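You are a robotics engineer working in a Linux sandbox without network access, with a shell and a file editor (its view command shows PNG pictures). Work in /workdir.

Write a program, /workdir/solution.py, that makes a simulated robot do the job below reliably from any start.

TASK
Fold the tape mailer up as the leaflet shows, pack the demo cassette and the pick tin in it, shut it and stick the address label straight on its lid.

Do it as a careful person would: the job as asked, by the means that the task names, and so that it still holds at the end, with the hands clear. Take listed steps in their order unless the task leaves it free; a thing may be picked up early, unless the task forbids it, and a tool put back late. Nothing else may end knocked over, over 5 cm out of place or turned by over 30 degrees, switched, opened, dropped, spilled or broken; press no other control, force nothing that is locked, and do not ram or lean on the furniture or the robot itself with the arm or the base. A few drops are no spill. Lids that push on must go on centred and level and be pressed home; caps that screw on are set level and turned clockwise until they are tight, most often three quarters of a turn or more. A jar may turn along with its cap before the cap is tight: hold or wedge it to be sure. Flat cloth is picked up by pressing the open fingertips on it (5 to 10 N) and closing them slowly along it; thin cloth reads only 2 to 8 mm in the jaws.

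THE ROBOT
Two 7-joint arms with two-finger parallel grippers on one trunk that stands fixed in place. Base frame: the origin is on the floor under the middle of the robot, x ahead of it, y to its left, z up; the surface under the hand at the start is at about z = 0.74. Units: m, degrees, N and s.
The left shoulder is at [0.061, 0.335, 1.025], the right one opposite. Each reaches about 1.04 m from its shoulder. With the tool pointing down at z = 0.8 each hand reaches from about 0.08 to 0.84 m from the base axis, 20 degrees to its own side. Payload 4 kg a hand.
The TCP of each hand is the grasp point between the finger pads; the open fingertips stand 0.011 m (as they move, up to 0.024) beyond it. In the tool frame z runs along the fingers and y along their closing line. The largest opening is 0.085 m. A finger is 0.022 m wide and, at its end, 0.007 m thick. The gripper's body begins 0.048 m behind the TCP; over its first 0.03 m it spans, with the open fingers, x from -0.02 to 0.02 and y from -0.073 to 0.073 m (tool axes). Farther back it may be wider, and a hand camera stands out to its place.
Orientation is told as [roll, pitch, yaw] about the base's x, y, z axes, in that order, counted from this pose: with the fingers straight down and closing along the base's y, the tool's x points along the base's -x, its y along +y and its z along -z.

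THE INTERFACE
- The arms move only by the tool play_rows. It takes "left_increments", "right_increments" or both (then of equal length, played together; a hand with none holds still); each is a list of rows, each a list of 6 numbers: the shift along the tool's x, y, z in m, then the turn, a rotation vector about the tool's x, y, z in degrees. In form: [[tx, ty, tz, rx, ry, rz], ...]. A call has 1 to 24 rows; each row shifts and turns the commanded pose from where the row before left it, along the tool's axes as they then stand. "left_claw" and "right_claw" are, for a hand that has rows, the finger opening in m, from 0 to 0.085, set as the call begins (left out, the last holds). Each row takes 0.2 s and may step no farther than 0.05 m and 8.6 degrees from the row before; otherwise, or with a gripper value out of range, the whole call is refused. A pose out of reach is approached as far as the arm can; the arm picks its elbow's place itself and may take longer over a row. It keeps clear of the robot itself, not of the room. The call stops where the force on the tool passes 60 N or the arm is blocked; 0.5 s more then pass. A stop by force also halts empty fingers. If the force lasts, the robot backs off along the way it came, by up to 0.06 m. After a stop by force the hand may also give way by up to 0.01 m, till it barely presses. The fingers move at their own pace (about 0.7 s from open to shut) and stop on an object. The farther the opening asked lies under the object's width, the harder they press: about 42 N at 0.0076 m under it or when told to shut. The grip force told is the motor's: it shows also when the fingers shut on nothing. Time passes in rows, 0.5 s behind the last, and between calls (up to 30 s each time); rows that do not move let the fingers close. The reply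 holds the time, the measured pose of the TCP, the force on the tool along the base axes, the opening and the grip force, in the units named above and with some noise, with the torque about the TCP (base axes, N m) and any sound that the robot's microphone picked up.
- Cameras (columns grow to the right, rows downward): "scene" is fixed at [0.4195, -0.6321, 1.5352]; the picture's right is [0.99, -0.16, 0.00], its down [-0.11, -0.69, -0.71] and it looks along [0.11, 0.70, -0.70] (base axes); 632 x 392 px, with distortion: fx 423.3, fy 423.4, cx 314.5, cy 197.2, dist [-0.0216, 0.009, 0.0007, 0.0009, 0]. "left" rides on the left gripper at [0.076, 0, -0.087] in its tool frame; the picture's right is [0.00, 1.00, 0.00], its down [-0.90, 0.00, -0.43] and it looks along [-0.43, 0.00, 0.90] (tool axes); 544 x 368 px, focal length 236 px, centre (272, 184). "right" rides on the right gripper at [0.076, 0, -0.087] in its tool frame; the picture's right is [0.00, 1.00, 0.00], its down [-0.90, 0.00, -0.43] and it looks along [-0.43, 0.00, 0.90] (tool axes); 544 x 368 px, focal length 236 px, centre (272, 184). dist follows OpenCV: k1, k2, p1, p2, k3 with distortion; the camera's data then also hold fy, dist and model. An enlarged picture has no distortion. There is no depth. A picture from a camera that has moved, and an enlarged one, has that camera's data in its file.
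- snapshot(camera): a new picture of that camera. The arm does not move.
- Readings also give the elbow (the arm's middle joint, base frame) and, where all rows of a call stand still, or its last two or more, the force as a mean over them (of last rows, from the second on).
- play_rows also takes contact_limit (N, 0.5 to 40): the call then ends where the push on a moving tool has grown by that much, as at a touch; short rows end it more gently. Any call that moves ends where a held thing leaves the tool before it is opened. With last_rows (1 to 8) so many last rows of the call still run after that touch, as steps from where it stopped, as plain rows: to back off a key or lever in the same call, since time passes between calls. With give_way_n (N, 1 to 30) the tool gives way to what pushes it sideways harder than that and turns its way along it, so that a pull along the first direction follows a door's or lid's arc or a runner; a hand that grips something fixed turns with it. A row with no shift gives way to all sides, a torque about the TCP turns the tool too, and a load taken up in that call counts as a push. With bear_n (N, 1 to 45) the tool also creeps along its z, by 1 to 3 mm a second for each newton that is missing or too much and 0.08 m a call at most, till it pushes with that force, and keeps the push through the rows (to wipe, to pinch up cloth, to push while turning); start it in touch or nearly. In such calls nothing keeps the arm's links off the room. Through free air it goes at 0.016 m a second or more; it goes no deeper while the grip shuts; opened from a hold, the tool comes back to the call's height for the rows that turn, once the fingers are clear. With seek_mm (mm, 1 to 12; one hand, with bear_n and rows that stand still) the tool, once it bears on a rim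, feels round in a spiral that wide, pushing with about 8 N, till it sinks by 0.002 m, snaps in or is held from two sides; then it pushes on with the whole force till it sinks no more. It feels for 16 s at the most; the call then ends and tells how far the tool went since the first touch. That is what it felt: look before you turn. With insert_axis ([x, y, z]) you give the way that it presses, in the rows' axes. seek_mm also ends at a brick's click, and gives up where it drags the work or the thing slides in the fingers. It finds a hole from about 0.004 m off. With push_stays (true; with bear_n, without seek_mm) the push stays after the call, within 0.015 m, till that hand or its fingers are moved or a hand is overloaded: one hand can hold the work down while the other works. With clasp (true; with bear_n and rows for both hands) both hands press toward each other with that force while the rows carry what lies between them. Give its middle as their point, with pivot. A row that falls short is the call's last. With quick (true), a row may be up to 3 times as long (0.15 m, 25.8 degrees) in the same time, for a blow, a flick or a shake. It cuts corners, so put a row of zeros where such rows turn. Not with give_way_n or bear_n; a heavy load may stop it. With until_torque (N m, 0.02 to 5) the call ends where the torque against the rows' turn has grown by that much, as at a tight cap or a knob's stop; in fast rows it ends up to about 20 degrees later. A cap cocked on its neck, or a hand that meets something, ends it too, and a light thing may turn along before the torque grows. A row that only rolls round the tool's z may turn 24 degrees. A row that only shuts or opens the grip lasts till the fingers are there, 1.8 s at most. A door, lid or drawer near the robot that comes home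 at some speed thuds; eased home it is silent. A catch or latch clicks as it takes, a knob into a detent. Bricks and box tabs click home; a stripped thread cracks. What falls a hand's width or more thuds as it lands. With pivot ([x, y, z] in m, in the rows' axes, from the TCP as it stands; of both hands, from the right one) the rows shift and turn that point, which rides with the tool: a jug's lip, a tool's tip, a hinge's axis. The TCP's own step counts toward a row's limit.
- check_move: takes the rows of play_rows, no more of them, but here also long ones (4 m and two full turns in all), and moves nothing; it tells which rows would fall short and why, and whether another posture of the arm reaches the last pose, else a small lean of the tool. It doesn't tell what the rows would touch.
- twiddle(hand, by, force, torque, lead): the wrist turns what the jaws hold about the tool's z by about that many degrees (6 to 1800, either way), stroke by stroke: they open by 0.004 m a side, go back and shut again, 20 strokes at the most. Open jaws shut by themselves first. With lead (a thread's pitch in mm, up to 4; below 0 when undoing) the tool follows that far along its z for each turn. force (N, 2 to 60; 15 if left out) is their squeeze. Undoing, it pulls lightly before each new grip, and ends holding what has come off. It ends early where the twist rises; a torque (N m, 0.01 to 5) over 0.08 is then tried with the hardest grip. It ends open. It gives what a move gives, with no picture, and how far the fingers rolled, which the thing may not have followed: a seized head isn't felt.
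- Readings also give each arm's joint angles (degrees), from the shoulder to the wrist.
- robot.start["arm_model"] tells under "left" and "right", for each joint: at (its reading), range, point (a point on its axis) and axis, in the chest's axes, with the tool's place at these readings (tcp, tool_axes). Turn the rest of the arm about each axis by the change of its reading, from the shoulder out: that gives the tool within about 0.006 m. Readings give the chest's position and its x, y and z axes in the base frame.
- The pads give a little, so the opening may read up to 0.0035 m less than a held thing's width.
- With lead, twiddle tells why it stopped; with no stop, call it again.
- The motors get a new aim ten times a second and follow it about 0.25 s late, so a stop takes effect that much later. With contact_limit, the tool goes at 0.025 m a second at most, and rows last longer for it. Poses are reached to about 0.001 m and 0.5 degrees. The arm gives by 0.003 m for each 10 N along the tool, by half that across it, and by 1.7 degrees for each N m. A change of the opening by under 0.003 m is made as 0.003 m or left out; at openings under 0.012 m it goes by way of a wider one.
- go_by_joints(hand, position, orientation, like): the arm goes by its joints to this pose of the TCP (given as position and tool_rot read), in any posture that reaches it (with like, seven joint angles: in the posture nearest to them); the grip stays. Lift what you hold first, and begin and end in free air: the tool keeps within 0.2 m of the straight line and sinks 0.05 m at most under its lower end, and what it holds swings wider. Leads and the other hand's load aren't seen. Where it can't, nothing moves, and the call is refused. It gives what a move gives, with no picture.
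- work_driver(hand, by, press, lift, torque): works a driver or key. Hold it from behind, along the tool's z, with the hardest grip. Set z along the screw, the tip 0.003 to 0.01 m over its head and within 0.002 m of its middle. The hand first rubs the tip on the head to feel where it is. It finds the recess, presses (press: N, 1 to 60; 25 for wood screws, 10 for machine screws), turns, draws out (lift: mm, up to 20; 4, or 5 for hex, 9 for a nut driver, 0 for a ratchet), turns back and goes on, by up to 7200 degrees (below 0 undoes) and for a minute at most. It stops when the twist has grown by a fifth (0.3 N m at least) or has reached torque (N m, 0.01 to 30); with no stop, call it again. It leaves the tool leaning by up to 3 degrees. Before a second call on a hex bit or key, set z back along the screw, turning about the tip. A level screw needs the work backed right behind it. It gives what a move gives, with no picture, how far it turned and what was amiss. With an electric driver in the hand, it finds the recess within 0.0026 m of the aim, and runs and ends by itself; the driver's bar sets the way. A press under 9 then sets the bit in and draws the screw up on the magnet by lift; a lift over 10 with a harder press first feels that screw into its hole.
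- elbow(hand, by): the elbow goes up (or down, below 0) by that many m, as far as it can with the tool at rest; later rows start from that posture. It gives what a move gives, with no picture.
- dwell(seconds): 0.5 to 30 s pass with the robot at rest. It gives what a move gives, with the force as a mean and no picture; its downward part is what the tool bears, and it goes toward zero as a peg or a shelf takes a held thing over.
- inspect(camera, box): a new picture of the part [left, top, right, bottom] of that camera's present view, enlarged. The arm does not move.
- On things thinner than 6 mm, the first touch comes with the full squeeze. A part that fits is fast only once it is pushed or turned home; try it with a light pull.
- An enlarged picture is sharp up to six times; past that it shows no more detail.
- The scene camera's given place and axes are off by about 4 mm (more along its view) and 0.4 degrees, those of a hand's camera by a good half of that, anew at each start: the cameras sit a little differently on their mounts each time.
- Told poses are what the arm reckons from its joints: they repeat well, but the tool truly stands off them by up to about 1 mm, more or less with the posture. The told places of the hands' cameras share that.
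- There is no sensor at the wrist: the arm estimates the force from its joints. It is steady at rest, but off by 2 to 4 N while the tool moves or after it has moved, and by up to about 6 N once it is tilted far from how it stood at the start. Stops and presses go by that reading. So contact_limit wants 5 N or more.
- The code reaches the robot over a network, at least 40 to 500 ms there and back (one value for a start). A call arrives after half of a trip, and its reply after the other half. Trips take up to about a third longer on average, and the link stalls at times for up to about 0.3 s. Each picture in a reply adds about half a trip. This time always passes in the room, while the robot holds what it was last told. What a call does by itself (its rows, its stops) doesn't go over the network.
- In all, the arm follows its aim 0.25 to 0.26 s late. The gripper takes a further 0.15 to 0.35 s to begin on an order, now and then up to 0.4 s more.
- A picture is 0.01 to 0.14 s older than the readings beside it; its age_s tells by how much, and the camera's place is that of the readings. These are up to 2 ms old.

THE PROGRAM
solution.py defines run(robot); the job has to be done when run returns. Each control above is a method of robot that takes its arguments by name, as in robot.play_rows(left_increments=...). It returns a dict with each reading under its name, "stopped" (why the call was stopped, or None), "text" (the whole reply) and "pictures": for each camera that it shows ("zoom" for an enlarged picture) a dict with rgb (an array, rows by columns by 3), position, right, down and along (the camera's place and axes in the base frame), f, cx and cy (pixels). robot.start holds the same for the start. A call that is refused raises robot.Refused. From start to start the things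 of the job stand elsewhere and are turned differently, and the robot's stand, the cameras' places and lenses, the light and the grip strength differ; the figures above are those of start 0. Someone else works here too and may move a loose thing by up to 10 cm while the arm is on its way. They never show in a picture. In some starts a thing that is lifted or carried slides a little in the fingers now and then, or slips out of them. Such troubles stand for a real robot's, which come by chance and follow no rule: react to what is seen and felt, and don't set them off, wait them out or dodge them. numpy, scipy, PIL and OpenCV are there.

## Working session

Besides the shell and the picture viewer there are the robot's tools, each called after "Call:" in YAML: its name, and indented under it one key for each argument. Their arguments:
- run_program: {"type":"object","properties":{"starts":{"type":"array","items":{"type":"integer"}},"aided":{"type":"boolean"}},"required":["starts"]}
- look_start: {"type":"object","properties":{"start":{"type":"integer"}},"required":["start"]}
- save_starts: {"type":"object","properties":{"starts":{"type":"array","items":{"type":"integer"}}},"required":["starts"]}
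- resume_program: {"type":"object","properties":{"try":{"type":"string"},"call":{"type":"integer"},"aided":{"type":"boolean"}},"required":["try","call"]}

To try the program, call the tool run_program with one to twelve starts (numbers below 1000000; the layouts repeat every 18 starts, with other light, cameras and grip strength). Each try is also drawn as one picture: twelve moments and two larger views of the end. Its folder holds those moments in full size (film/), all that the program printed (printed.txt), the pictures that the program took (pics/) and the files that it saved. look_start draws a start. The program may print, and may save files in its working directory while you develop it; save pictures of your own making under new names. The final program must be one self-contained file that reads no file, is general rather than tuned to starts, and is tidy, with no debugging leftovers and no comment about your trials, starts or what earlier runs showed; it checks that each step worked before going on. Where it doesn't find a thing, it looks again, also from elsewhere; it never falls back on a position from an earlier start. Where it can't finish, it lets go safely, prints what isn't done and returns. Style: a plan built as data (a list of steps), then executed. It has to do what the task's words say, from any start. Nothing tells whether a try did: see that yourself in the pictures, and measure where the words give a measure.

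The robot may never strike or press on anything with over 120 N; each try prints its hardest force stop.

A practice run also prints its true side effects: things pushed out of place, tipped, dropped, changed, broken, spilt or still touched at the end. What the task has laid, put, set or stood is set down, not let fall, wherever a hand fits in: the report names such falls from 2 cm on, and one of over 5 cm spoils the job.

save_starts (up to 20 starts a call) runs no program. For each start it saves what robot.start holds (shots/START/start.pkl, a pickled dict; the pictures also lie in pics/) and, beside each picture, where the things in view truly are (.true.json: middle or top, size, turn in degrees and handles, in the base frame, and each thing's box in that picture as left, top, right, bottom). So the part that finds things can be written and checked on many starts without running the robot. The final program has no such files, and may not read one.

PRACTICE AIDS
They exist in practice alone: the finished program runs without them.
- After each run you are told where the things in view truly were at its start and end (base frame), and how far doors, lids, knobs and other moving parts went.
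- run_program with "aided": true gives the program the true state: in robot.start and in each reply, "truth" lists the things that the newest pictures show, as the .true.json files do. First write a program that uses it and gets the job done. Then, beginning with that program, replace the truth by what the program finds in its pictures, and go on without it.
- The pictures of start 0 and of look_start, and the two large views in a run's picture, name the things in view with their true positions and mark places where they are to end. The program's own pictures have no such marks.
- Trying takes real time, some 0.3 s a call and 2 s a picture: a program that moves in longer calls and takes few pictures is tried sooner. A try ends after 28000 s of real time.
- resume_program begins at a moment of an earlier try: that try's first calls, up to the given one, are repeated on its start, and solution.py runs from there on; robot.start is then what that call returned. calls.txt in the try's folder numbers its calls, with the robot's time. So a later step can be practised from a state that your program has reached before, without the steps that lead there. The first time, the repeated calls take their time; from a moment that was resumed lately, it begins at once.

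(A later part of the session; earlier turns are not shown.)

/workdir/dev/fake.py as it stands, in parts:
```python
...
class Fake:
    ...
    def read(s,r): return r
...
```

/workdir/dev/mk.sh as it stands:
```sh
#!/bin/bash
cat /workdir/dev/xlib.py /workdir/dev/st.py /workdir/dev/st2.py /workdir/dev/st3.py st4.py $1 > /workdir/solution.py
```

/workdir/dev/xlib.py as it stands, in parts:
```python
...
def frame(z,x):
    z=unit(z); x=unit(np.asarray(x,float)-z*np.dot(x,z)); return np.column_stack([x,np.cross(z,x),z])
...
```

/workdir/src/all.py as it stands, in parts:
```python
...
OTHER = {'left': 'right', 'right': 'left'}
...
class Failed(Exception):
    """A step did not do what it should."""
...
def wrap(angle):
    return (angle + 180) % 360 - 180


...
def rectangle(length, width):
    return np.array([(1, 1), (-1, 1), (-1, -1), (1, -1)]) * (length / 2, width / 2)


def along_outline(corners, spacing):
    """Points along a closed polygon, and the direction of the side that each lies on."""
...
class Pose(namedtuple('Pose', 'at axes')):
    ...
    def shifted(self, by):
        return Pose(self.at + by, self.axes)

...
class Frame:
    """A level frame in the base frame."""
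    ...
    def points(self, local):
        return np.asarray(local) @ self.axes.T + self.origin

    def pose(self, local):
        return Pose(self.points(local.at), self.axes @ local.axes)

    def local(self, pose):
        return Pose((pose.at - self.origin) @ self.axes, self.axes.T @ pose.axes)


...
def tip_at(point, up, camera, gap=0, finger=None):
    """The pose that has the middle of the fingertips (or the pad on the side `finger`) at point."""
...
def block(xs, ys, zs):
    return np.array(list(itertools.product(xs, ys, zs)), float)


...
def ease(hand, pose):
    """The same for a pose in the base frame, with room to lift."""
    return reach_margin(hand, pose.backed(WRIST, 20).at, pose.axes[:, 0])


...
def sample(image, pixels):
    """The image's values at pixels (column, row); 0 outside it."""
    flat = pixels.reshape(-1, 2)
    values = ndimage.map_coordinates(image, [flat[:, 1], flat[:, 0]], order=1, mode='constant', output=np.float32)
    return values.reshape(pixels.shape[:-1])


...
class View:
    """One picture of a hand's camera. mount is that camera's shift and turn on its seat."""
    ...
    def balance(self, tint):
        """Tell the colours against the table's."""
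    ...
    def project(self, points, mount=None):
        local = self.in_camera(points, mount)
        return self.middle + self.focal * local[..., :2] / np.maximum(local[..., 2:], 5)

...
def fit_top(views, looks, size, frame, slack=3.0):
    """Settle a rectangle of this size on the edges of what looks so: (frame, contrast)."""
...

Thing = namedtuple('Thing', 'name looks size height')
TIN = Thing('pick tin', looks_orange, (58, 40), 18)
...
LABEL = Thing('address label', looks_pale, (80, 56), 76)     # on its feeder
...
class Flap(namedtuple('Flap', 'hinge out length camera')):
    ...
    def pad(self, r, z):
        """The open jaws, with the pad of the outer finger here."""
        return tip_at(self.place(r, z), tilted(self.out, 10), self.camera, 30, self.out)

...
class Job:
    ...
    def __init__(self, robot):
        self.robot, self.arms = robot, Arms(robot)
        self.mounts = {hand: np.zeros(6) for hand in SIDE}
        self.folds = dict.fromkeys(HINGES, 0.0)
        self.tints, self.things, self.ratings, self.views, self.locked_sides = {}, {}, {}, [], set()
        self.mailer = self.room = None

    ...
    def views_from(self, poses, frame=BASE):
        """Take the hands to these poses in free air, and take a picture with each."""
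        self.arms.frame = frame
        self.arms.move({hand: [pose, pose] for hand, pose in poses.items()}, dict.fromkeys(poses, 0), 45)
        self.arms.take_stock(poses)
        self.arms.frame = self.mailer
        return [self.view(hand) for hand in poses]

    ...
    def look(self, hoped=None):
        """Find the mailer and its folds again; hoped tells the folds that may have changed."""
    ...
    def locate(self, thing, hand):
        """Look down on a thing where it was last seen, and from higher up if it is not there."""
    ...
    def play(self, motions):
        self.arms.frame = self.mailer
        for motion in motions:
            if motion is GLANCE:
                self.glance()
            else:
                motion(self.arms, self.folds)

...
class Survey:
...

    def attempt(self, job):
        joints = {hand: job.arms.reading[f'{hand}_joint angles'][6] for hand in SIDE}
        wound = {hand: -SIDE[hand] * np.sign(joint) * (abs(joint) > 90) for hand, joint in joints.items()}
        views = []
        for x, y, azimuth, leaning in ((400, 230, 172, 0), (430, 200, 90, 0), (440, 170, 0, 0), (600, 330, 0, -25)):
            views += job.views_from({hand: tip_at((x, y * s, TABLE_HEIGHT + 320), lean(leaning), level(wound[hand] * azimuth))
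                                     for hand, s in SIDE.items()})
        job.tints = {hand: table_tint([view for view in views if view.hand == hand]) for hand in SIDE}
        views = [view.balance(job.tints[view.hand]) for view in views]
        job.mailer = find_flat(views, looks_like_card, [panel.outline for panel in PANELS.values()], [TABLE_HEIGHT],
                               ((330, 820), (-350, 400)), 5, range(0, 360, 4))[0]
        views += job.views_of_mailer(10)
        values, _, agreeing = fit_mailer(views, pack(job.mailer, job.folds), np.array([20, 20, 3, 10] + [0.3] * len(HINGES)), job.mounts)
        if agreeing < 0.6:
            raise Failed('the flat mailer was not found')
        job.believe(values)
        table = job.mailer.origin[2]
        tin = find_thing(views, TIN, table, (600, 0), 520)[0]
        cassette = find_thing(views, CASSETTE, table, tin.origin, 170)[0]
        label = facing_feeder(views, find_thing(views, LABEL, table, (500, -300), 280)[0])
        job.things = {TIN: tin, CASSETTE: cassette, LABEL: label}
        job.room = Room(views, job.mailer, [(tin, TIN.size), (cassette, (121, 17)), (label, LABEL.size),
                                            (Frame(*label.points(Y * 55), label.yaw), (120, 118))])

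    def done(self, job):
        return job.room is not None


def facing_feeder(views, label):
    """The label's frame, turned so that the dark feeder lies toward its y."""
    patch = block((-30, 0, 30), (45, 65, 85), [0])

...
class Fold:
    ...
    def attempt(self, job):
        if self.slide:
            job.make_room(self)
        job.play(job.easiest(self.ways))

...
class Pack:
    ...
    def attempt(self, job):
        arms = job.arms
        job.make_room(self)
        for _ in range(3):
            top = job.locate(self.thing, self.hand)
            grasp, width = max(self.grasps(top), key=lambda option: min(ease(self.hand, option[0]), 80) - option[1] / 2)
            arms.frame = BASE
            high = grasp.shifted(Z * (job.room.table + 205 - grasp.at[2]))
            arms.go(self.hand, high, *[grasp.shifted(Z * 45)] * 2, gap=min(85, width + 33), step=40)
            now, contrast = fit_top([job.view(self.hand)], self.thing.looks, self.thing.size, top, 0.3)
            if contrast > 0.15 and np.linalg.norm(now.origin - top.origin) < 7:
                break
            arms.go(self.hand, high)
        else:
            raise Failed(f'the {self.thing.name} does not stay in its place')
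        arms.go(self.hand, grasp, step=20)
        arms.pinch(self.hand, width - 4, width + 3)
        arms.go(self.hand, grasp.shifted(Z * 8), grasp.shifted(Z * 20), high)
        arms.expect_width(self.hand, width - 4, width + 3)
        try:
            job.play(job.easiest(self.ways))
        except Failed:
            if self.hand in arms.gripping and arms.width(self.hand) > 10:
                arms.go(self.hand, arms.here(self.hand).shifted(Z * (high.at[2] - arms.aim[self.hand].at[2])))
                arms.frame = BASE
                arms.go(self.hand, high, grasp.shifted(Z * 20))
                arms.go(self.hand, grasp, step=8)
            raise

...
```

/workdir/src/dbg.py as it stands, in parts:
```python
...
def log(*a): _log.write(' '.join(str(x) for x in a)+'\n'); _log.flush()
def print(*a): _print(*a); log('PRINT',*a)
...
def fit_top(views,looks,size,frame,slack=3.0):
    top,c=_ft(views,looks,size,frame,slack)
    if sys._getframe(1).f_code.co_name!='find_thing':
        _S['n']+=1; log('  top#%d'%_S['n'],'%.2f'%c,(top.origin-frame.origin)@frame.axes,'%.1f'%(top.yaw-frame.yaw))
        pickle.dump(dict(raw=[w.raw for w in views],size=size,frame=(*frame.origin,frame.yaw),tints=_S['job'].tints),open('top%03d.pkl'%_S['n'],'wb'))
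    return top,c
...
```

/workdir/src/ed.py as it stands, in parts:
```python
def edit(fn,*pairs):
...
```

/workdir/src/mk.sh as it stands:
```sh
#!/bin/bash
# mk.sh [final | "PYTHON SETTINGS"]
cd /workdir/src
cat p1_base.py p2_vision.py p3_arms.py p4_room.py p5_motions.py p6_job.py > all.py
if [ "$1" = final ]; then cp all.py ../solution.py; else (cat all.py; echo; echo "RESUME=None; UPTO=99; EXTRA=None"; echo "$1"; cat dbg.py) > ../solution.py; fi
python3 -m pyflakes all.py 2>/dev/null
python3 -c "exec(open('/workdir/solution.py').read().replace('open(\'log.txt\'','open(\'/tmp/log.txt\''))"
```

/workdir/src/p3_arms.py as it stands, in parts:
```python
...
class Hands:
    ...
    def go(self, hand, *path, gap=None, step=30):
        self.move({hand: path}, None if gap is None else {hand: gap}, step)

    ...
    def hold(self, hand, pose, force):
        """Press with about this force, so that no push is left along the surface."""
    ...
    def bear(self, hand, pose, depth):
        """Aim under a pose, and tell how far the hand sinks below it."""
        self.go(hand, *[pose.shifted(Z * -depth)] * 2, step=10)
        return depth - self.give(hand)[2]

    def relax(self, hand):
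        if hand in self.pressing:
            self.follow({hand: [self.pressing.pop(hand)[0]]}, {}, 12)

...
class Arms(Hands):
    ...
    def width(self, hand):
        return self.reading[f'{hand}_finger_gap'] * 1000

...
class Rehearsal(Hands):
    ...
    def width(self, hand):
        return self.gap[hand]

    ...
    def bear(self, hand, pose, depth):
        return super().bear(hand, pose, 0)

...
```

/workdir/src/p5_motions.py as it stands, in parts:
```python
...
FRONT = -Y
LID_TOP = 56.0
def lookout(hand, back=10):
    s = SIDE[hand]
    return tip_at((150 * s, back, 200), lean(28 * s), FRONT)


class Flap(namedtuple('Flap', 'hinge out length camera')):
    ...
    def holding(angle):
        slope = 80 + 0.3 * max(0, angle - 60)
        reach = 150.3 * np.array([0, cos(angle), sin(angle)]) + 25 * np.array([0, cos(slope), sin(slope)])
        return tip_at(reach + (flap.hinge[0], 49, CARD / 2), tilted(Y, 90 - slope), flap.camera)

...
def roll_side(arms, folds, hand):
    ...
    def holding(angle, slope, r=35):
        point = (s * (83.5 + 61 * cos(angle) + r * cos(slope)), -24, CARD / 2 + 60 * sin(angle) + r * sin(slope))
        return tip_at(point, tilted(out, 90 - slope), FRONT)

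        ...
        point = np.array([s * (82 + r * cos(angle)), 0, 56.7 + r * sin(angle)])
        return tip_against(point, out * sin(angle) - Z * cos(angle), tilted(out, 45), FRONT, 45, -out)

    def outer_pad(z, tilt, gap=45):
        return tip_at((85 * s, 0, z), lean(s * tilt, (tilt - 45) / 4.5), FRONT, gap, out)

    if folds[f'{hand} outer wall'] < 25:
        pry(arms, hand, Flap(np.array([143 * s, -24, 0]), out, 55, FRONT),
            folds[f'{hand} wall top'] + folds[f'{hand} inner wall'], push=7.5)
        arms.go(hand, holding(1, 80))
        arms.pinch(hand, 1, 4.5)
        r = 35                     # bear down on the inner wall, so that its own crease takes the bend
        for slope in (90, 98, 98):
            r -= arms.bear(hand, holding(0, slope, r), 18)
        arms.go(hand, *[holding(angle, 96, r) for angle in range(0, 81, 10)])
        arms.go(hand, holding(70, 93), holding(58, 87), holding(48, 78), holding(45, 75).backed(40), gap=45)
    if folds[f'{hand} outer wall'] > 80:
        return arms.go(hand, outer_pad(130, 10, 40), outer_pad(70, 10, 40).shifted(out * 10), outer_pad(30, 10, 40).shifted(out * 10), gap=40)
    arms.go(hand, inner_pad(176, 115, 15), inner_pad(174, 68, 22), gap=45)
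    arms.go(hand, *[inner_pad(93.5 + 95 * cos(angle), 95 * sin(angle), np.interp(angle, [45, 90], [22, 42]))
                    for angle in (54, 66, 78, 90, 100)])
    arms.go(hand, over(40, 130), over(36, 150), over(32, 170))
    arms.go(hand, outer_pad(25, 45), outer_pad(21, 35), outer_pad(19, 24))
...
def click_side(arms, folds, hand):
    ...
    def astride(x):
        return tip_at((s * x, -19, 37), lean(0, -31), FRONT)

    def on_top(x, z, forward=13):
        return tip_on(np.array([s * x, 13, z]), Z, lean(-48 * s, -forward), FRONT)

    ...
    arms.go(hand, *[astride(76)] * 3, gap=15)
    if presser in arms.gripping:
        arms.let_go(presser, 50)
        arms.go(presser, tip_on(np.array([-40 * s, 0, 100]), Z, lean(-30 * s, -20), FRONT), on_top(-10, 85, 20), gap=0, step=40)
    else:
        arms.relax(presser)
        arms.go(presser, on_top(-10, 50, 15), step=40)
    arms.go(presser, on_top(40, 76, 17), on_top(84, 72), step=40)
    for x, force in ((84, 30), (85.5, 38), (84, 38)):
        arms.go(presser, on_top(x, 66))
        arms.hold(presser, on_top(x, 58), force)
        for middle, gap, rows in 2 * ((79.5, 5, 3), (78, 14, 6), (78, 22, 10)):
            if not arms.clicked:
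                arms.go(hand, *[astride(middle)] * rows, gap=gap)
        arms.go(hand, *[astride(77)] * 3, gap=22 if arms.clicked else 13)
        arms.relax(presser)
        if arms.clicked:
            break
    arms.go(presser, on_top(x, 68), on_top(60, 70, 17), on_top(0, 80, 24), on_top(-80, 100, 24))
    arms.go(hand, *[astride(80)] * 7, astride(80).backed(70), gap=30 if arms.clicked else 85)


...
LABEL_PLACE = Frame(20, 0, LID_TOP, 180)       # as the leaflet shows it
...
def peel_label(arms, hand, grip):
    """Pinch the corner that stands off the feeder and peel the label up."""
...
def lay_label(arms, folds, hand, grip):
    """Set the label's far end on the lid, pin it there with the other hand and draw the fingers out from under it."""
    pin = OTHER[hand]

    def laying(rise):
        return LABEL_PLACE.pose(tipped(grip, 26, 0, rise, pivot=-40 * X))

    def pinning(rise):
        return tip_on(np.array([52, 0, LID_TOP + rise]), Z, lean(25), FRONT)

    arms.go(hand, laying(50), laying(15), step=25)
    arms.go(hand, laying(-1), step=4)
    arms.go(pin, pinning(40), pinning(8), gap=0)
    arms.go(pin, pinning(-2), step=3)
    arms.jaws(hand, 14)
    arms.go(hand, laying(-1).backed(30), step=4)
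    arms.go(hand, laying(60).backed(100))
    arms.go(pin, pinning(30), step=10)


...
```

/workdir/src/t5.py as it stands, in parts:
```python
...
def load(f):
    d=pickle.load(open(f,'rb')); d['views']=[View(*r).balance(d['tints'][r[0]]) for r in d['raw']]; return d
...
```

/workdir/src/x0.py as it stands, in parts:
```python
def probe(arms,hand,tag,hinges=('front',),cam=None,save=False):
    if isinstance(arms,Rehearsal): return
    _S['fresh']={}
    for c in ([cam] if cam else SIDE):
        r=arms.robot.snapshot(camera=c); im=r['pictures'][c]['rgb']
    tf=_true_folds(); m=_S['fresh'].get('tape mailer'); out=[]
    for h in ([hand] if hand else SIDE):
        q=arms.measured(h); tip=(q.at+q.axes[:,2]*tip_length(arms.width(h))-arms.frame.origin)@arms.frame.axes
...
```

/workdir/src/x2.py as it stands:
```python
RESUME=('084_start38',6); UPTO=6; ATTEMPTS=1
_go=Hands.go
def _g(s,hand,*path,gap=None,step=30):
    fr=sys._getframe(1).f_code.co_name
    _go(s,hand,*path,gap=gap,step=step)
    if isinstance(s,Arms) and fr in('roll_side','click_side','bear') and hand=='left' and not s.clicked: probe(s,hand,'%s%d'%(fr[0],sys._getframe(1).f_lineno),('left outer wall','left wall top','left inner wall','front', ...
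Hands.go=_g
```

Call:
resume_program:
  try: "084_start38"
  call: 138
  aided: true

```text
start 38: the program ran to its end; ended at 409 s after 110 calls; force stops 0; side effects: none; picture: runs/087_start38/film.png
truly, at the start (base frame, m): tape mailer middle [0.472, 0.202, 0.742], turned -119.0 degrees; demo cassette middle [0.554, 0.484, 0.786], turned -57.0 degrees; tape mailer inside top [0.475, 0.2, 0.743], turned -119.0 degrees; pick tin middle [0.496, 0.445, 0.76], turned -57.0 degrees; address label middle [0.497, -0.214, 0.816], turned -98.0 degrees; tape mailer right inner wall middle [0.388, 0.052, 0.742], turned to -0.0 degrees (shut 90.0, open 0.0); tape mailer right wall top middle [0.403, 0.078, 0.742], turned to -0.0 degrees (shut 90.0, open 0.0); order board middle [0.529, 0.467, 0.752], turned -57.0 degrees; tape mailer right outer wall middle [0.418, 0.105, 0.742], turned to -0.0 degrees (shut 90.0, open 0.0); tape mailer right back ear middle [0.488, 0.077, 0.742], turned to -0.0 degrees (shut 90.0, open 0.0); tape mailer right front ear middle [0.357, 0.15, 0.742], turned to 0.0 degrees (shut 90.0, open 0.0); red synthesizer lead middle [0.696, 0.615, 0.75]; tape mailer right lid wing middle [0.559, 0.048, 0.742], turned to 0.0 degrees (shut 90.0, open 0.0); tape mailer left inner wall middle [0.555, 0.352, 0.741], turned to -0.0 degrees (shut 90.0, open 0.0); yellow synthesizer lead middle [0.697, 0.673, 0.75]; tape mailer back wall middle [0.539, 0.165, 0.742], turned to -0.0 degrees (shut 90.0, open 0.0)
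truly, at the end (base frame, m): tape mailer middle [0.412, 0.135, 0.741], turned 91.0 degrees; demo cassette middle [0.556, 0.484, 0.786], turned -55.0 degrees; tape mailer inside top [0.408, 0.135, 0.743], turned 91.0 degrees; pick tin middle [0.499, 0.444, 0.76], turned -55.0 degrees; address label middle [0.497, -0.214, 0.816], turned -98.0 degrees; tape mailer right lid wing middle [0.351, 0.227, 0.844], turned to 1.3 degrees (shut 90.0, open 0.0); tape mailer left lid wing middle [0.353, 0.043, 0.844], turned to 0.1 degrees (shut 90.0, open 0.0); tape mailer tuck flap middle [0.355, 0.135, 0.913], turned to 25.4 degrees (shut 90.0, open 0.0); tape mailer right wall top middle [0.411, 0.253, 0.788], turned to 41.7 degrees (shut 90.0, open 0.0); tape mailer right inner wall middle [0.411, 0.226, 0.797], turned to 75.7 degrees (shut 90.0, open 0.0); tape mailer lid middle [0.352, 0.135, 0.843], turned to 0.7 degrees (shut 90.0, open 0.0); tape mailer left back ear middle [0.358, 0.034, 0.767], turned to -9.7 degrees (shut 90.0, open 0.0); tape mailer right back ear middle [0.38, 0.216, 0.77], turned to 86.0 degrees (shut 90.0, open 0.0); tape mailer right outer wall middle [0.411, 0.236, 0.763], turned to 51.7 degrees (shut 90.0, open 0.0); tape mailer right front ear middle [0.442, 0.217, 0.769], turned to 87.1 degrees (shut 90.0, open 0.0); tape mailer left inner wall middle [0.414, -0.036, 0.742], turned to -0.0 degrees (shut 90.0, open 0.0)
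truly, parts that move: tape mailer right inner wall turns from 90 (shut) to 0 (open) degrees: -0 at the start, -0 to 130.1 on the way, 75.7 at the end; tape mailer right wall top turns from 90 (shut) to 0 (open) degrees: -0 at the start, -1.1 to 78.7 on the way, 41.7 at the end; tape mailer right outer wall turns from 90 (shut) to 0 (open) degrees: -0 at the start, -0.2 to 91.5 on the way, 51.7 at the end; tape mailer right back ear turns from 90 (shut) to 0 (open) degrees: -0 at the start, -0 to 101.1 on the way, 86 at the end; tape mailer right front ear turns from 90 (shut) to 0 (open) degrees: 0 at the start, 0 to 105.3 on the way, 87.1 at the end; tape mailer right lid wing turns from 90 (shut) to 0 (open) degrees: 0 at the start, 0 to 1.5 on the way, 1.3 at the end; tape mailer left inner wall turns from 90 (shut) to 0 (open) degrees: -0 at the start, -0 to -0 on the way, -0 at the end; tape mailer back wall turns from 90 (shut) to 0 (open) degrees: -0 at the start, -0 to 84.3 on the way, 83.3 at the end
Gave up (it did not work in 1 attempts). Not done: roll the left side over its ears; turn the right ears in; roll the right side over its ears; pack the cassette; pack the pick tin; turn the left wing in; turn the right wing in; bend the tuck flap; shut the lid; stick the label on
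```

```bash
cd /workdir; dev/L | grep -v ARMS | cut -c1-150
```

```text
== 087_start38
STEP 6 roll the left side over its ears call 138 t=256/1
  play c138 cost 0.14
   hold r F [-0.1  0.4 19.8] aim off [ -5.2   5.  -14.2]
  glance#16 c143 q0.76 (411 132 90) err [ 1.2 -0.5] -0.1 RfrontE=1/-14 RbackE=-0/-10
   give l [ 2.2 -0.   3.1]
   give l [ 3.8 -0.9  2.4]
   give l [ 4.2 -0.5  0.1]
P r1030 l [151.3 -23.2 37.5] F [0 0 1] w29.9 [10, 36, 12, 85, 84] [-1.2 0.5]
   width left 3.2
P b594 l [144.7 -23.1 26. ] F [-2 5 21] w2.9 [0, 1, 89, 85, 84] [-1.2 0.5]
   give l [0.4 0.8 7.7]
P b594 l [141.9 -24.6 18. ] F [ 1 5 26] w2.9 [0, -1, 99, 85, 84] [-1.2 0.5]
   give l [ 0.9 -0.6 10.2]
P b594 l [142.7 -25.5 11.1] F [ 1 2 29] w2.9 [0, -1, 99, 85, 84] [-1.2 0.5]
   give l [ 0.6 -1.5 11. ]
P r1035 l [ 93.9 -24.1 72. ] F [3 0 3] w3.2 [78, 6, 13, 85, 84] [-1.2 1.5]
P r1036 l [147.2 -24.2 119. ] F [-2 -1 1] w44.6 ['?', 13, 36, 85, 84] [-1.2 1.5]
P r1039 l [195.4 -1.3 59.1] F [-2 0 2] w44.6 [37, 13, 36, 85, 84] [-1.2 1.5]
P r1040 l [93.6 -1.3 78.5] F [-3 1 5] w44.6 [61, 19, 54, 85, 84] [-1.2 1.5]
P r1042 l [70.6 -0.9 48.3] F [4 1 6] w48.2 [91, 24, 68, 85, 83] [-1.2 1.5]
P r1043 l [70.8 -0.8 29.7] F [7 1 7] w51.5 [92, 35, 102, 85, 83] [-3.2 0.5]
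P r1044 l [80.2 0.2 26.2] F [14 2 9] w42.5 [90, 37, 128, 85, 83] [-3.2 0.5]
   TEXT 176 stopped in row 5 (left hand): the held thing left the tool; the commanded pose is now the measured one
P c1057 l [ 70.6 -18.8 37.4] F [-2 1 2] w28.8 [88, 27, 120, 85, 83] [-3.2 0.5]
P c1058 l [ 73.3 -18.7 36.6] F [-6 -2 2] w16.6 [90, 33, 130, 85, 83] [-3.2 0.5]
   TEXT 186 stopped in row 4 (left hand): the held thing left the tool; the commanded pose is now the measured one
   hold r F [ 1.2  0.9 29.5] aim off [ -6.5   4.2 -24.7]
P c1071 l [ 77.3 -18.6 36.9] F [-3 0 1] w13.7 [89, 75, 96, 85, 83] [-1.2 -0.5]
P c1071 l [ 78.2 -19.1 37.4] F [ 0 -1 1] w14.4 [89, 76, 96, 85, 83] [-1.2 -0.5]
P c1071 l [ 78.1 -19. 37.9] F [ 1 -1 2] w22.3 [89, 76, 94, 85, 83] [-1.2 -0.5]
P c1071 l [ 78.1 -18.9 37. ] F [-2 0 1] w12.2 [89, 72, 101, 85, 83] [-1.2 -0.5]
P c1071 l [ 79. -19. 37.5] F [0 1 2] w14.4 [89, 73, 101, 85, 83] [-1.2 -0.5]
P c1071 l [ 78.5 -19.9 38.1] F [-1 0 2] w22.3 [89, 73, 101, 85, 83] [-1.2 -0.5]
P c1072 l [ 77.4 -18.9 37.4] F [-1 -1 2] w13.7 [89, 73, 101, 85, 83] [-1.2 -0.5]
   hold r F [-0.8 -0.9 36.7] aim off [-11.1   5.4 -29.8]
P c1071 l [ 77.8 -18.9 37.5] F [-4 0 2] w13.7 [89, 76, 95, 85, 83] [-1.2 -0.5]
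P c1071 l [ 77.6 -19.4 37.4] F [-1 0 1] w14.0 [89, 76, 95, 85, 83] [-1.2 -0.5]
P c1071 l [ 78.4 -19.5 38. ] F [-1 0 1] w22.0 [89, 76, 95, 85, 83] [-1.2 -0.5]
P c1071 l [ 78. -19.1 37.4] F [-2 0 1] w13.0 [89, 74, 98, 85, 83] [-1.2 -0.5]
P c1071 l [ 78. -18.9 37.2] F [0 0 1] w14.0 [89, 74, 98, 85, 83] [-1.2 -0.5]
P c1071 l [ 77.9 -18.7 37.7] F [0 0 2] w22.0 [89, 74, 98, 85, 83] [-1.2 -0.5]
P c1072 l [ 77.7 -19.3 37.6] F [0 0 2] w13.3 [89, 74, 98, 85, 83] [-1.2 -0.5]
   hold r F [-0.6  0.3 38.1] aim off [ -9.4   5.4 -29.8]
P c1071 l [ 78. -19.2 37.6] F [-2 -2 1] w13.3 [89, 75, 97, 85, 83] [-1.2 -0.5]
P c1071 l [ 78.2 -18.8 37.2] F [0 0 3] w14.0 [89, 75, 97, 85, 83] [-1.2 -0.5]
P c1071 l [ 78. -18.6 37.9] F [1 0 3] w22.0 [89, 75, 97, 84, 83] [-1.2 -0.5]
P c1071 l [ 78. -19.5 37. ] F [-1 -3 2] w13.3 [89, 75, 97, 84, 83] [-1.2 -0.5]
P c1071 l [ 78.5 -19.1 38. ] F [ 1 -1 2] w14.4 [89, 75, 97, 84, 83] [-1.2 -0.5]
P c1071 l [ 78.3 -18.8 37.5] F [ 1 -1 1] w22.3 [89, 75, 97, 84, 83] [-1.2 -0.5]
P c1072 l [ 77.6 -19.5 37.4] F [ 1 -1 3] w13.7 [89, 75, 97, 84, 83] [-1.2 -0.5]
P c1077 l [ 80.8 -61.8 108.5] F [ 1 -1 1] w85.3 [52, 42, 76, 84, '?'] [ 2.8 -0.5]
  look#17 c248 q0.80 (412 136 91) err [ 1.  -0.3] -0.4 front=83/? back=83/? Louter=53/52 Ltop=51/42 Linner=68/76 RfrontE=1/-14 RbackE=-0/-10
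PRINT Gave up (it did not work in 1 attempts). Not done: roll the left side over its ears; turn the right ears in; roll the right side over its ears; 
END call 248 real 340
```

```bash
cd /workdir/src
python3 - <<'E'
from ed import edit
edit('p5_motions.py',
("""        r = 35                     # bear down on the inner wall, so that its own crease takes the bend
        for slope in (90, 98, 98):
            r -= arms.bear(hand, holding(0, slope, r), 18)
""","""        r = 35 - arms.bear(hand, holding(0, 93), 17)       # so that the inner wall's own crease takes the bend
"""),
(("    for x, force in ((84, 30), (85.5, 38), (84, 38)):","    arms.go(presser, on_top(x, 68)"),
"""    for x, force in ((84, 26), (84, 32), (85.5, 36), (84, 38), (85, 38)):
        arms.go(presser, on_top(x, 66))
        arms.hold(presser, on_top(x, 58), force)
        for middle, gap, rows in ((78, 14, 6), (79.5, 5, 3), (78, 14, 6), (78, 22, 10), (79.5, 5, 3)):
            if not arms.clicked and (gap == 5 or arms.width(hand) < 11.5 or arms.gap[hand] == 14 < gap):
                arms.go(hand, *[astride(middle)] * rows, gap=gap)
        arms.relax(presser)
        if arms.clicked:
            break
"""))
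E
sed -n '/^def click_side/,/^Grip/p' p5_motions.py; cat ed.py
```

```text
def click_side(arms, folds, hand):
    """Squeeze a rolled side while the other hand presses on its top, till its tab clicks into the base."""
    s, presser = SIDE[hand], OTHER[hand]

    def astride(x):
        return tip_at((s * x, -19, 37), lean(0, -31), FRONT)

    def on_top(x, z, forward=13):
        return tip_on(np.array([s * x, 13, z]), Z, lean(-48 * s, -forward), FRONT)

    arms.go(hand, tip_at((72 * s, -4, 28), lean(0, -12), FRONT), astride(71), gap=28)
    arms.go(hand, *[astride(76)] * 3, gap=15)
    if presser in arms.gripping:
        arms.let_go(presser, 50)
        arms.go(presser, tip_on(np.array([-40 * s, 0, 100]), Z, lean(-30 * s, -20), FRONT), on_top(-10, 85, 20), gap=0, step=40)
    else:
        arms.relax(presser)
        arms.go(presser, on_top(-10, 50, 15), step=40)
    arms.go(presser, on_top(40, 76, 17), on_top(84, 72), step=40)
    for x, force in ((84, 26), (84, 32), (85.5, 36), (84, 38), (85, 38)):
        arms.go(presser, on_top(x, 66))
        arms.hold(presser, on_top(x, 58), force)
        for middle, gap, rows in ((78, 14, 6), (79.5, 5, 3), (78, 14, 6), (78, 22, 10), (79.5, 5, 3)):
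            if not arms.clicked and (gap == 5 or arms.width(hand) < 11.5 or arms.gap[hand] == 14 < gap):
                arms.go(hand, *[astride(middle)] * rows, gap=gap)
        arms.relax(presser)
        if arms.clicked:
            break
    arms.go(presser, on_top(x, 68), on_top(60, 70, 17), on_top(0, 80, 24), on_top(-80, 100, 24))
    arms.go(hand, *[astride(80)] * 7, astride(80).backed(70), gap=30 if arms.clicked else 85)


Grip = namedtuple('Grip', 'hand way_in gap widths')
def edit(fn,*pairs):
    s=open(fn).read()
    for a,b in pairs:
        if isinstance(a,tuple):
            i=s.index(a[0]); j=s.index(a[1],i) if a[1] else len(s); s=s[:i]+b+s[j:]
        else:
            assert a in s,(fn,a); s=s.replace(a,b)
    open(fn,'w').write(s)
```

```bash
cd /workdir/src && python3 - <<'E'
from ed import edit
edit('p5_motions.py',
(("        for middle, gap, rows in ((78, 14, 6)","        arms.relax(presser)\n        if arms.clicked"),
"""        work((14, 6), (5, 3))
        if arms.width(hand) < 11.5:          # the tab is over its slot; if not, it gets there once the press ends
            work((14, 6), (22, 10), (5, 3))
"""),
("""    arms.go(hand, tip_at((72 * s, -4, 28)""","""    def work(*strokes):
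        for gap, rows in strokes:
            if not arms.clicked:
                arms.go(hand, *[astride(79.5 if gap < 10 else 78)] * rows, gap=gap)

    arms.go(hand, tip_at((72 * s, -4, 28)"""))
E
sed -i "s/fr in('roll_side','click_side','bear')/fr in('click_side','bear','work')/; s/and hand=='left' and not s.clicked: probe(s,hand,/and not s.clicked: probe(s,'left',/" x2.py
./mk.sh "$(cat x0.py x2.py; echo 'import sys')"
```

```text
(no output)
```

Call:
resume_program:
  try: "084_start38"
  call: 138
  aided: true

```text
start 38: the program ran to its end; ended at 350 s after 58 calls; force stops 0; side effects: none; picture: runs/088_start38/film.png
truly, at the start (base frame, m): tape mailer middle [0.472, 0.202, 0.742], turned -119.0 degrees; demo cassette middle [0.554, 0.484, 0.786], turned -57.0 degrees; tape mailer inside top [0.475, 0.2, 0.743], turned -119.0 degrees; pick tin middle [0.496, 0.445, 0.76], turned -57.0 degrees; address label middle [0.497, -0.214, 0.816], turned -98.0 degrees; tape mailer right inner wall middle [0.388, 0.052, 0.742], turned to -0.0 degrees (shut 90.0, open 0.0); tape mailer right wall top middle [0.403, 0.078, 0.742], turned to -0.0 degrees (shut 90.0, open 0.0); order board middle [0.529, 0.467, 0.752], turned -57.0 degrees; tape mailer right outer wall middle [0.418, 0.105, 0.742], turned to -0.0 degrees (shut 90.0, open 0.0); tape mailer right back ear middle [0.488, 0.077, 0.742], turned to -0.0 degrees (shut 90.0, open 0.0); tape mailer right front ear middle [0.357, 0.15, 0.742], turned to 0.0 degrees (shut 90.0, open 0.0); red synthesizer lead middle [0.696, 0.615, 0.75]; tape mailer right lid wing middle [0.559, 0.048, 0.742], turned to 0.0 degrees (shut 90.0, open 0.0); tape mailer left inner wall middle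 [0.555, 0.352, 0.741], turned to -0.0 degrees (shut 90.0, open 0.0); yellow synthesizer lead middle [0.697, 0.673, 0.75]; tape mailer back wall middle [0.539, 0.165, 0.742], turned to -0.0 degrees (shut 90.0, open 0.0)
truly, at the end (base frame, m): tape mailer middle [0.415, 0.131, 0.741], turned 90.0 degrees; demo cassette middle [0.556, 0.484, 0.786], turned -55.0 degrees; tape mailer inside top [0.411, 0.131, 0.743], turned 90.0 degrees; pick tin middle [0.499, 0.444, 0.76], turned -55.0 degrees; address label middle [0.497, -0.214, 0.816], turned -98.0 degrees; tape mailer left lid wing middle [0.362, 0.04, 0.844], turned to 0.1 degrees (shut 90.0, open 0.0); tape mailer right lid wing middle [0.362, 0.223, 0.844], turned to 1.3 degrees (shut 90.0, open 0.0); tape mailer tuck flap middle [0.367, 0.131, 0.914], turned to 21.5 degrees (shut 90.0, open 0.0); tape mailer lid middle [0.362, 0.131, 0.844], turned to -1.4 degrees (shut 90.0, open 0.0); tape mailer right wall top middle [0.415, 0.212, 0.797], turned to 80.5 degrees (shut 90.0, open 0.0); tape mailer left back ear middle [0.361, 0.031, 0.767], turned to -9.8 degrees (shut 90.0, open 0.0); tape mailer right back ear middle [0.386, 0.212, 0.768], turned to 89.4 degrees (shut 90.0, open 0.0); tape mailer right outer wall middle [0.415, 0.215, 0.769], turned to 89.5 degrees (shut 90.0, open 0.0); tape mailer right inner wall middle [0.415, 0.208, 0.771], turned to 98.7 degrees (shut 90.0, open 0.0); tape mailer left inner wall middle [0.415, -0.04, 0.742], turned to -0.0 degrees (shut 90.0, open 0.0); tape mailer left wall top middle [0.415, -0.01, 0.742], turned to -0.0 degrees (shut 90.0, open 0.0)
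truly, parts that move: tape mailer right inner wall turns from 90 (shut) to 0 (open) degrees: -0 at the start, -0 to 129.8 on the way, 98.7 at the end; tape mailer right wall top turns from 90 (shut) to 0 (open) degrees: -0 at the start, -0 to 82 on the way, 80.5 at the end; tape mailer right outer wall turns from 90 (shut) to 0 (open) degrees: -0 at the start, -0.2 to 91.5 on the way, 89.5 at the end; tape mailer right back ear turns from 90 (shut) to 0 (open) degrees: -0 at the start, -0 to 102.8 on the way, 89.4 at the end; tape mailer right front ear turns from 90 (shut) to 0 (open) degrees: 0 at the start, 0 to 106.2 on the way, 89.4 at the end; tape mailer right lid wing turns from 90 (shut) to 0 (open) degrees: 0 at the start, 0 to 1.4 on the way, 1.3 at the end; tape mailer left inner wall turns from 90 (shut) to 0 (open) degrees: -0 at the start, -0 to -0 on the way, -0 at the end; tape mailer back wall turns from 90 (shut) to 0 (open) degrees: -0 at the start, -0 to 87.8 on the way, 87.8 at the end
Gave up (practice stop). Not done: turn the right ears in; roll the right side over its ears; pack the cassette; pack the pick tin; turn the left wing in; turn the right wing in; bend the tuck flap; shut the lid; stick the label on
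```

```bash
cd /workdir; dev/L | grep -v ARMS | cut -c1-150
```

```text
== 088_start38
STEP 6 roll the left side over its ears call 138 t=256/1
  play c138 cost 0.14
   hold r F [-0.5  0.3 19.3] aim off [ -5.9   3.7 -15.4]
  glance#16 c143 q0.77 (411 132 90) err [ 0.3 -0.5] -0.2 RfrontE=1/-14 RbackE=-0/-10
   give l [ 2.4 -0.2  3.1]
   give l [ 3.4 -1.4  2.2]
   give l [ 5.1 -1.  -0.9]
   width left 2.9
P b594 l [142.9 -23.2 25.7] F [ 0 5 18] w3.2 [0, 2, 91, 85, 84] [-1.3 0.5]
   give l [0.3 0.8 6.4]
   TEXT 164 stopped in row 5 (left hand): the held thing left the tool; the commanded pose is now the measured one
P c1060 l [ 70.3 -19.2 38.2] F [-1 -1 2] w28.4 [87, 30, 115, 85, 84] [-2.3 -1.5]
P c1061 l [ 74.4 -19.1 37.6] F [-5 1 0] w15.8 [90, 33, 130, 85, 84] [-2.3 -1.5]
P c1067 l [ 75.8 -19.4 37.3] F [1 0 2] w15.8 [90, 34, 129, 85, 84] [-1.3 -2.5]
P c1068 l [ 75.9 -19.5 37.3] F [1 0 2] w15.8 [90, 34, 129, 85, 84] [-1.3 -2.5]
P c1070 l [ 75.9 -19.5 37.3] F [1 0 2] w15.8 [90, 34, 129, 85, 84] [-1.3 -2.5]
   hold r F [-0.1 -1.2 25.6] aim off [ -6.8   3.5 -24. ]
P w1058 l [ 77.4 -18.7 37.7] F [-2 1 4] w15.5 [89, 82, 85, 85, 84] [-1.3 -2.5]
P w1058 l [ 77.4 -18.7 37.6] F [-4 1 1] w14.0 [90, 76, 93, 85, 84] [-1.3 -2.5]
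P c1070 l [ 79. -19.2 38.2] F [-1 1 4] w9.4 [90, 69, 111, 85, 84] [-1.3 -3.5]
   TEXT 186 heard: click
   hold r F [-0.5 -1.1 30. ] aim off [-10.9   5.1 -27.1]
  look#17 c196 q0.71 (415 132 90) err [ 0.6 -0.5] -0.1 front=78/? back=87/? LfrontE=85/89 Louter=89/90 Ltop=90/80 Linner=91/99 RfrontE=1/-14 RbackE=-0
PRINT Gave up (practice stop). Not done: turn the right ears in; roll the right side over its ears; pack the cassette; pack the pick tin; turn the lef
END call 196 real 200
```

```bash
cd /workdir/src
python3 - <<'E'
from ed import edit
edit('p2_vision.py',
("""Thing = namedtuple('Thing'""","""def check_top(view, size, frame):
    \"\"\"Fit a rectangle to whatever colour lies where it is expected, in any shade: (frame, contrast).\"\"\"
    inside = view.project(frame.points(block(*(np.linspace(2 - side / 2, side / 2 - 2, 4) for side in size), [0])))
    unlike = np.linalg.norm([channel - np.median(sample(channel, inside)) for channel in np.log(view.colours)], axis=0)
    alike = (np.clip((0.22 - unlike) / 0.1, -1, 1) * view.seen).astype(np.float32)
    return fit_top([view], lambda _: alike, size, frame, 0.3)


Thing = namedtuple('Thing'"""))
edit('p6_job.py',
("""            now, contrast = fit_top([job.view(self.hand)], self.thing.looks, self.thing.size, top, 0.3)
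            if contrast > 0.15 and""","""            now, contrast = check_top(job.view(self.hand), self.thing.size, top)
            if contrast > 0.25 and"""),
("self.mailer = self.room = None","self.mailer = self.room = self.label_grip = None"),
(("    def attempt(self, job):\n        arms, hand = job.arms, self.hand\n        arms.frame = job.locate(LABEL","# ----"),
'''    def attempt(self, job):
        if not (job.label_grip and self.measure(job)):
            feeder = job.arms.frame = job.locate(LABEL, self.hand)
            job.label_grip = max(map(label_grip, (-8, -20, -32)), key=lambda grip: min(ease(self.hand, feeder.pose(grip)), 130))
            peel_label(job.arms, self.hand, job.label_grip)
            if not self.measure(job):
                raise Failed('the label is not in the fingers')
        job.play([partial(lay_label, hand=self.hand, grip=job.label_grip), partial(press_label, hand=OTHER[self.hand])])

    def measure(self, job):
        """Hold the label over the lid and see from straight above how it lies in the fingers."""
        held = LABEL_PLACE.pose(job.label_grip).shifted(Z * 75)
        job.arms.frame = job.mailer
        job.arms.go(self.hand, held, gap=0)
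        view, = job.views_from({OTHER[self.hand]: tip_at((30, 66, 210), Z, FRONT)}, job.mailer)
        job.views_from({OTHER[self.hand]: lookout(OTHER[self.hand])}, job.mailer)
        label, contrast = check_top(view, LABEL.size, self.place(job, 72))
        if contrast > 0.4:
            job.label_grip = Frame(*label.origin[:2], self.place(job, 75).origin[2], label.yaw).local(job.mailer.pose(held))
        return contrast > 0.4

    def place(self, job, rise=0):
        return Frame(*job.mailer.points(LABEL_PLACE.origin + Z * rise), job.mailer.yaw + LABEL_PLACE.yaw)

    def done(self, job):
        job.look()
        label, contrast = fit_top(job.views, lambda view: -view.card, LABEL.size, self.place(job), 1)
        return contrast > 0.4 and abs(wrap(label.yaw - self.place(job).yaw)) < 5


'''),
("""        job.views_from({OTHER[self.hand]: lookout(OTHER[self.hand])}, job.mailer)
""","""        job.arms.go(OTHER[self.hand], lookout(OTHER[self.hand]))
"""))
edit('p5_motions.py',("np.array([52, 0, LID_TOP + rise])","np.array([47, 0, LID_TOP + rise])"),("arms.go(pin, pinning(-2), step=3)","arms.go(pin, pinning(-3), step=3)"),
("pinning(40), pinning(8), gap=0","pinning(40), pinning(10), gap=0"),("push=7.5","push=8.5"))
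edit('dbg.py',("if sys._getframe(1).f_code.co_name!='find_thing':","if sys._getframe(1).f_code.co_name!='find_thing' and 'job' in _S:"))
E
./mk.sh "UPTO=99"; cat > t15.py <<'E'
import pickle,sys,glob
exec(open('all.py').read())
np.set_printoptions(precision=1,suppress=True)
for f in sorted(glob.glob('/workdir/runs/084*/top0[23]*.pkl')):
    d=pickle.load(open(f,'rb')); r=d['raw'][0]
    v=View(*r).balance(d['tints'][r[0]]); fr=Frame(*d['frame']); o=[]
    for sh in ((0,0),(5,0),(0,5),(0,15),(30,0),(0,-40),(60,50),(-20,30)):
        g=Frame(*fr.points([*sh,0]),fr.yaw); t,c=check_top(v,d['size'],g); o.append('%.2f/%.0f'%(c,np.linalg.norm(t.origin-g.origin)))
    print(f[14:],d['size'],*o)
E
python3 t15.py
```

```text
084_start41/top024.pkl (97, 17) 0.86/0 0.18/1 0.78/5 0.04/1 0.83/30 0.38/16 0.14/13 0.05/2
084_start41/top027.pkl (58, 40) 0.53/3 0.52/6 0.42/5 0.26/10 0.17/8 0.39/7 0.39/10 0.08/5
084_start41/top039.pkl (80, 56) 0.58/6 0.15/5 0.19/5 0.47/8 0.07/7 0.09/8 0.01/5 0.01/0
084_start44/top026.pkl (97, 17) 0.63/3 0.53/3 0.59/5 0.18/3 0.42/1 0.20/11 0.19/8 0.43/37
084_start44/top028.pkl (97, 17) 0.61/1 0.51/3 0.59/5 0.17/3 0.37/2 0.23/10 0.19/11 0.44/35
084_start44/top030.pkl (97, 17) 0.60/1 0.53/3 0.57/4 0.20/3 0.38/1 0.07/14 0.17/9 0.43/33
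084_start44/top033.pkl (97, 17) 0.61/3 0.51/4 0.60/5 0.18/8 0.40/2 0.08/4 0.19/10 0.48/46
084_start44/top035.pkl (97, 17) 0.66/1 0.55/3 0.62/5 0.21/3 0.44/2 0.21/11 0.22/7 0.22/6
084_start44/top037.pkl (97, 17) 0.61/1 0.52/3 0.58/5 0.16/3 0.39/1 0.23/10 0.19/11 0.22/6
084_start49/top026.pkl (97, 17) 0.84/1 0.56/4 0.46/5 0.08/3 0.68/4 0.44/3 0.04/6 0.17/19
084_start49/top029.pkl (58, 40) 0.43/3 0.37/2 0.36/9 0.17/7 0.12/1 0.34/7 0.19/5 0.03/3
```

```bash
cd /workdir/src && python3 - <<'E'
from ed import edit
edit('p2_vision.py',
(("def check_top(","Thing = namedtuple"),
'''def check_top(view, size, frame):
    """Where a top of one colour lies, in any shade, that is expected at about this frame; None if none is there."""
    rim = np.pad(along_outline(rectangle(*np.subtract(size, 4)), 4)[0], ((0, 0), (0, 1)))
    unlike = np.linalg.norm([channel - np.median(sample(channel, view.project(frame.points(rim * 0.9))))
                             for channel in np.log(view.colours)], axis=0)
    alike = (np.clip((0.24 - unlike) / 0.1, -1, 1) * view.seen).astype(np.float32)
    top, contrast = fit_top([view], lambda _: alike, size, frame, 0.3)
    return top if contrast > 0.3 and sample(alike, view.project(top.points(rim))).mean() > 0.6 else None


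'''))
edit('p6_job.py',
("""            now, contrast = check_top(job.view(self.hand), self.thing.size, top)
            if contrast > 0.25 and""","""            now = check_top(job.view(self.hand), self.thing.size, top)
            if now and"""),
("""        label, contrast = check_top(view, LABEL.size, self.place(job, 72))
        if contrast > 0.4:""","""        label = check_top(view, LABEL.size, self.place(job, 72))
        if label:"""),("""        return contrast > 0.4

""","""        return label

"""))
E
./mk.sh "UPTO=99"; sed -i 's/t,c=check_top(v,d\[.size.\],g); o.append(.*$/check_top(v,d["size"],g); o.append("%.2f,%.2f\/%.0f"%(*K,np.linalg.norm(K0[0].origin-g.origin)))/' t15.py; sed -i "s/^exec(open('all.py').read())/K=[0,0];K0=[0];exec(open('all.py').read().replace('    return top if contrast','    K[:]=contrast,sample(alike, view.project(top.points(rim))).mean();K0[0]=top\\\\n    return top if contrast'))/" t15.py; python3 t15.py
```

```text
084_start41/top024.pkl (97, 17) 0.86,0.99/0 0.86,0.99/5 0.04,-0.62/2 0.11,-0.45/1 0.87,0.91/30 0.41,0.67/16 0.13,-0.55/4 0.03,-0.18/9
084_start41/top027.pkl (58, 40) 0.55,0.07/3 0.54,0.04/6 0.56,0.06/8 0.13,-0.62/0 0.14,-0.48/4 0.40,0.46/7 0.38,0.95/10 0.07,-0.05/7
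084_start41/top039.pkl (80, 56) 0.78,0.82/5 0.78,0.83/10 0.06,-0.45/0 0.08,-0.23/1 0.07,-0.45/7 0.09,-0.07/8 0.01,-0.41/5 0.04,-0.36/2
084_start44/top026.pkl (97, 17) 0.75,0.85/1 0.73,0.81/3 0.08,-0.57/2 0.30,-0.32/1 0.54,0.58/1 0.25,-0.32/2 0.16,0.36/8 0.46,0.19/45
084_start44/top028.pkl (97, 17) 0.71,0.81/1 0.71,0.76/3 0.04,-0.58/1 0.30,-0.38/2 0.52,0.53/1 0.23,-0.15/9 0.18,0.29/11 0.44,0.19/32
084_start44/top030.pkl (97, 17) 0.74,0.83/1 0.72,0.79/3 0.08,-0.52/1 0.30,-0.34/1 0.54,0.58/1 0.24,-0.27/3 0.16,0.28/9 0.24,0.28/6
084_start44/top033.pkl (97, 17) 0.73,0.83/1 0.71,0.78/3 0.07,-0.47/1 0.29,-0.36/1 0.53,0.51/0 0.28,-0.18/10 0.18,0.26/13 0.48,0.20/45
084_start44/top035.pkl (97, 17) 0.76,0.89/1 0.74,0.84/2 0.06,-0.53/1 0.30,-0.35/1 0.55,0.58/1 0.27,-0.17/10 0.17,0.43/7 0.44,0.12/45
084_start44/top037.pkl (97, 17) 0.72,0.79/1 0.71,0.74/3 0.07,-0.58/0 0.30,-0.34/3 0.53,0.50/0 0.18,-0.37/10 0.18,0.25/14 0.25,0.34/8
084_start49/top026.pkl (97, 17) 0.87,0.97/1 0.86,0.97/4 0.06,-0.55/2 0.18,-0.33/3 0.59,0.50/1 0.45,0.14/6 0.11,-0.39/3 0.10,-0.38/10
084_start49/top029.pkl (58, 40) 0.46,-0.25/3 0.45,-0.09/3 0.46,-0.03/8 0.09,-0.72/1 0.16,-0.34/2 0.33,0.29/5 0.23,0.76/5 0.13,0.24/18
```

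```bash
cd /workdir/src && cat > /tmp/v.py <<'E'
import pickle
exec(open('all.py').read())
from PIL import Image
ims=[]
for f in('084_start41/top027.pkl','084_start49/top029.pkl'):
    d=pickle.load(open('/workdir/runs/'+f,'rb')); r=d['raw'][0]; v=View(*r).balance(d['tints'][r[0]]); fr=Frame(*d['frame'])
    c=np.round(v.project(fr.origin)).astype(int); sl=np.s_[c[1]-70:c[1]+70,c[0]-70:c[0]+70]
    im=cv2.resize(r[1]['rgb'][sl],None,fx=4,fy=4,interpolation=cv2.INTER_CUBIC)
    p=(v.project(fr.points(np.pad(rectangle(*d['size']),((0,0),(0,1)))))-c+70+.5)*4-.5
    cv2.polylines(im,[np.round(p).astype(np.int32)],True,(0,0,255),1); ims.append(im)
    print([tuple(int(sample(ch,v.project(fr.points([[x,y,0]])))[0]) for ch in v.colours) for x,y in((0,12),(0,-12),(0,17),(0,-17),(24,0),(-24,0),(0,25),(0,-25))])
Image.fromarray(np.hstack(ims)).save('/tmp/a.png')
E
python3 /tmp/v.py
```

```text
[(199, 105, 59), (212, 117, 67), (190, 100, 53), (218, 129, 86), (208, 113, 64), (201, 109, 62), (158, 123, 89), (166, 130, 97)]
[(249, 129, 62), (233, 121, 62), (210, 102, 47), (229, 119, 65), (198, 100, 50), (232, 122, 63), (172, 125, 83), (184, 135, 93)]
```

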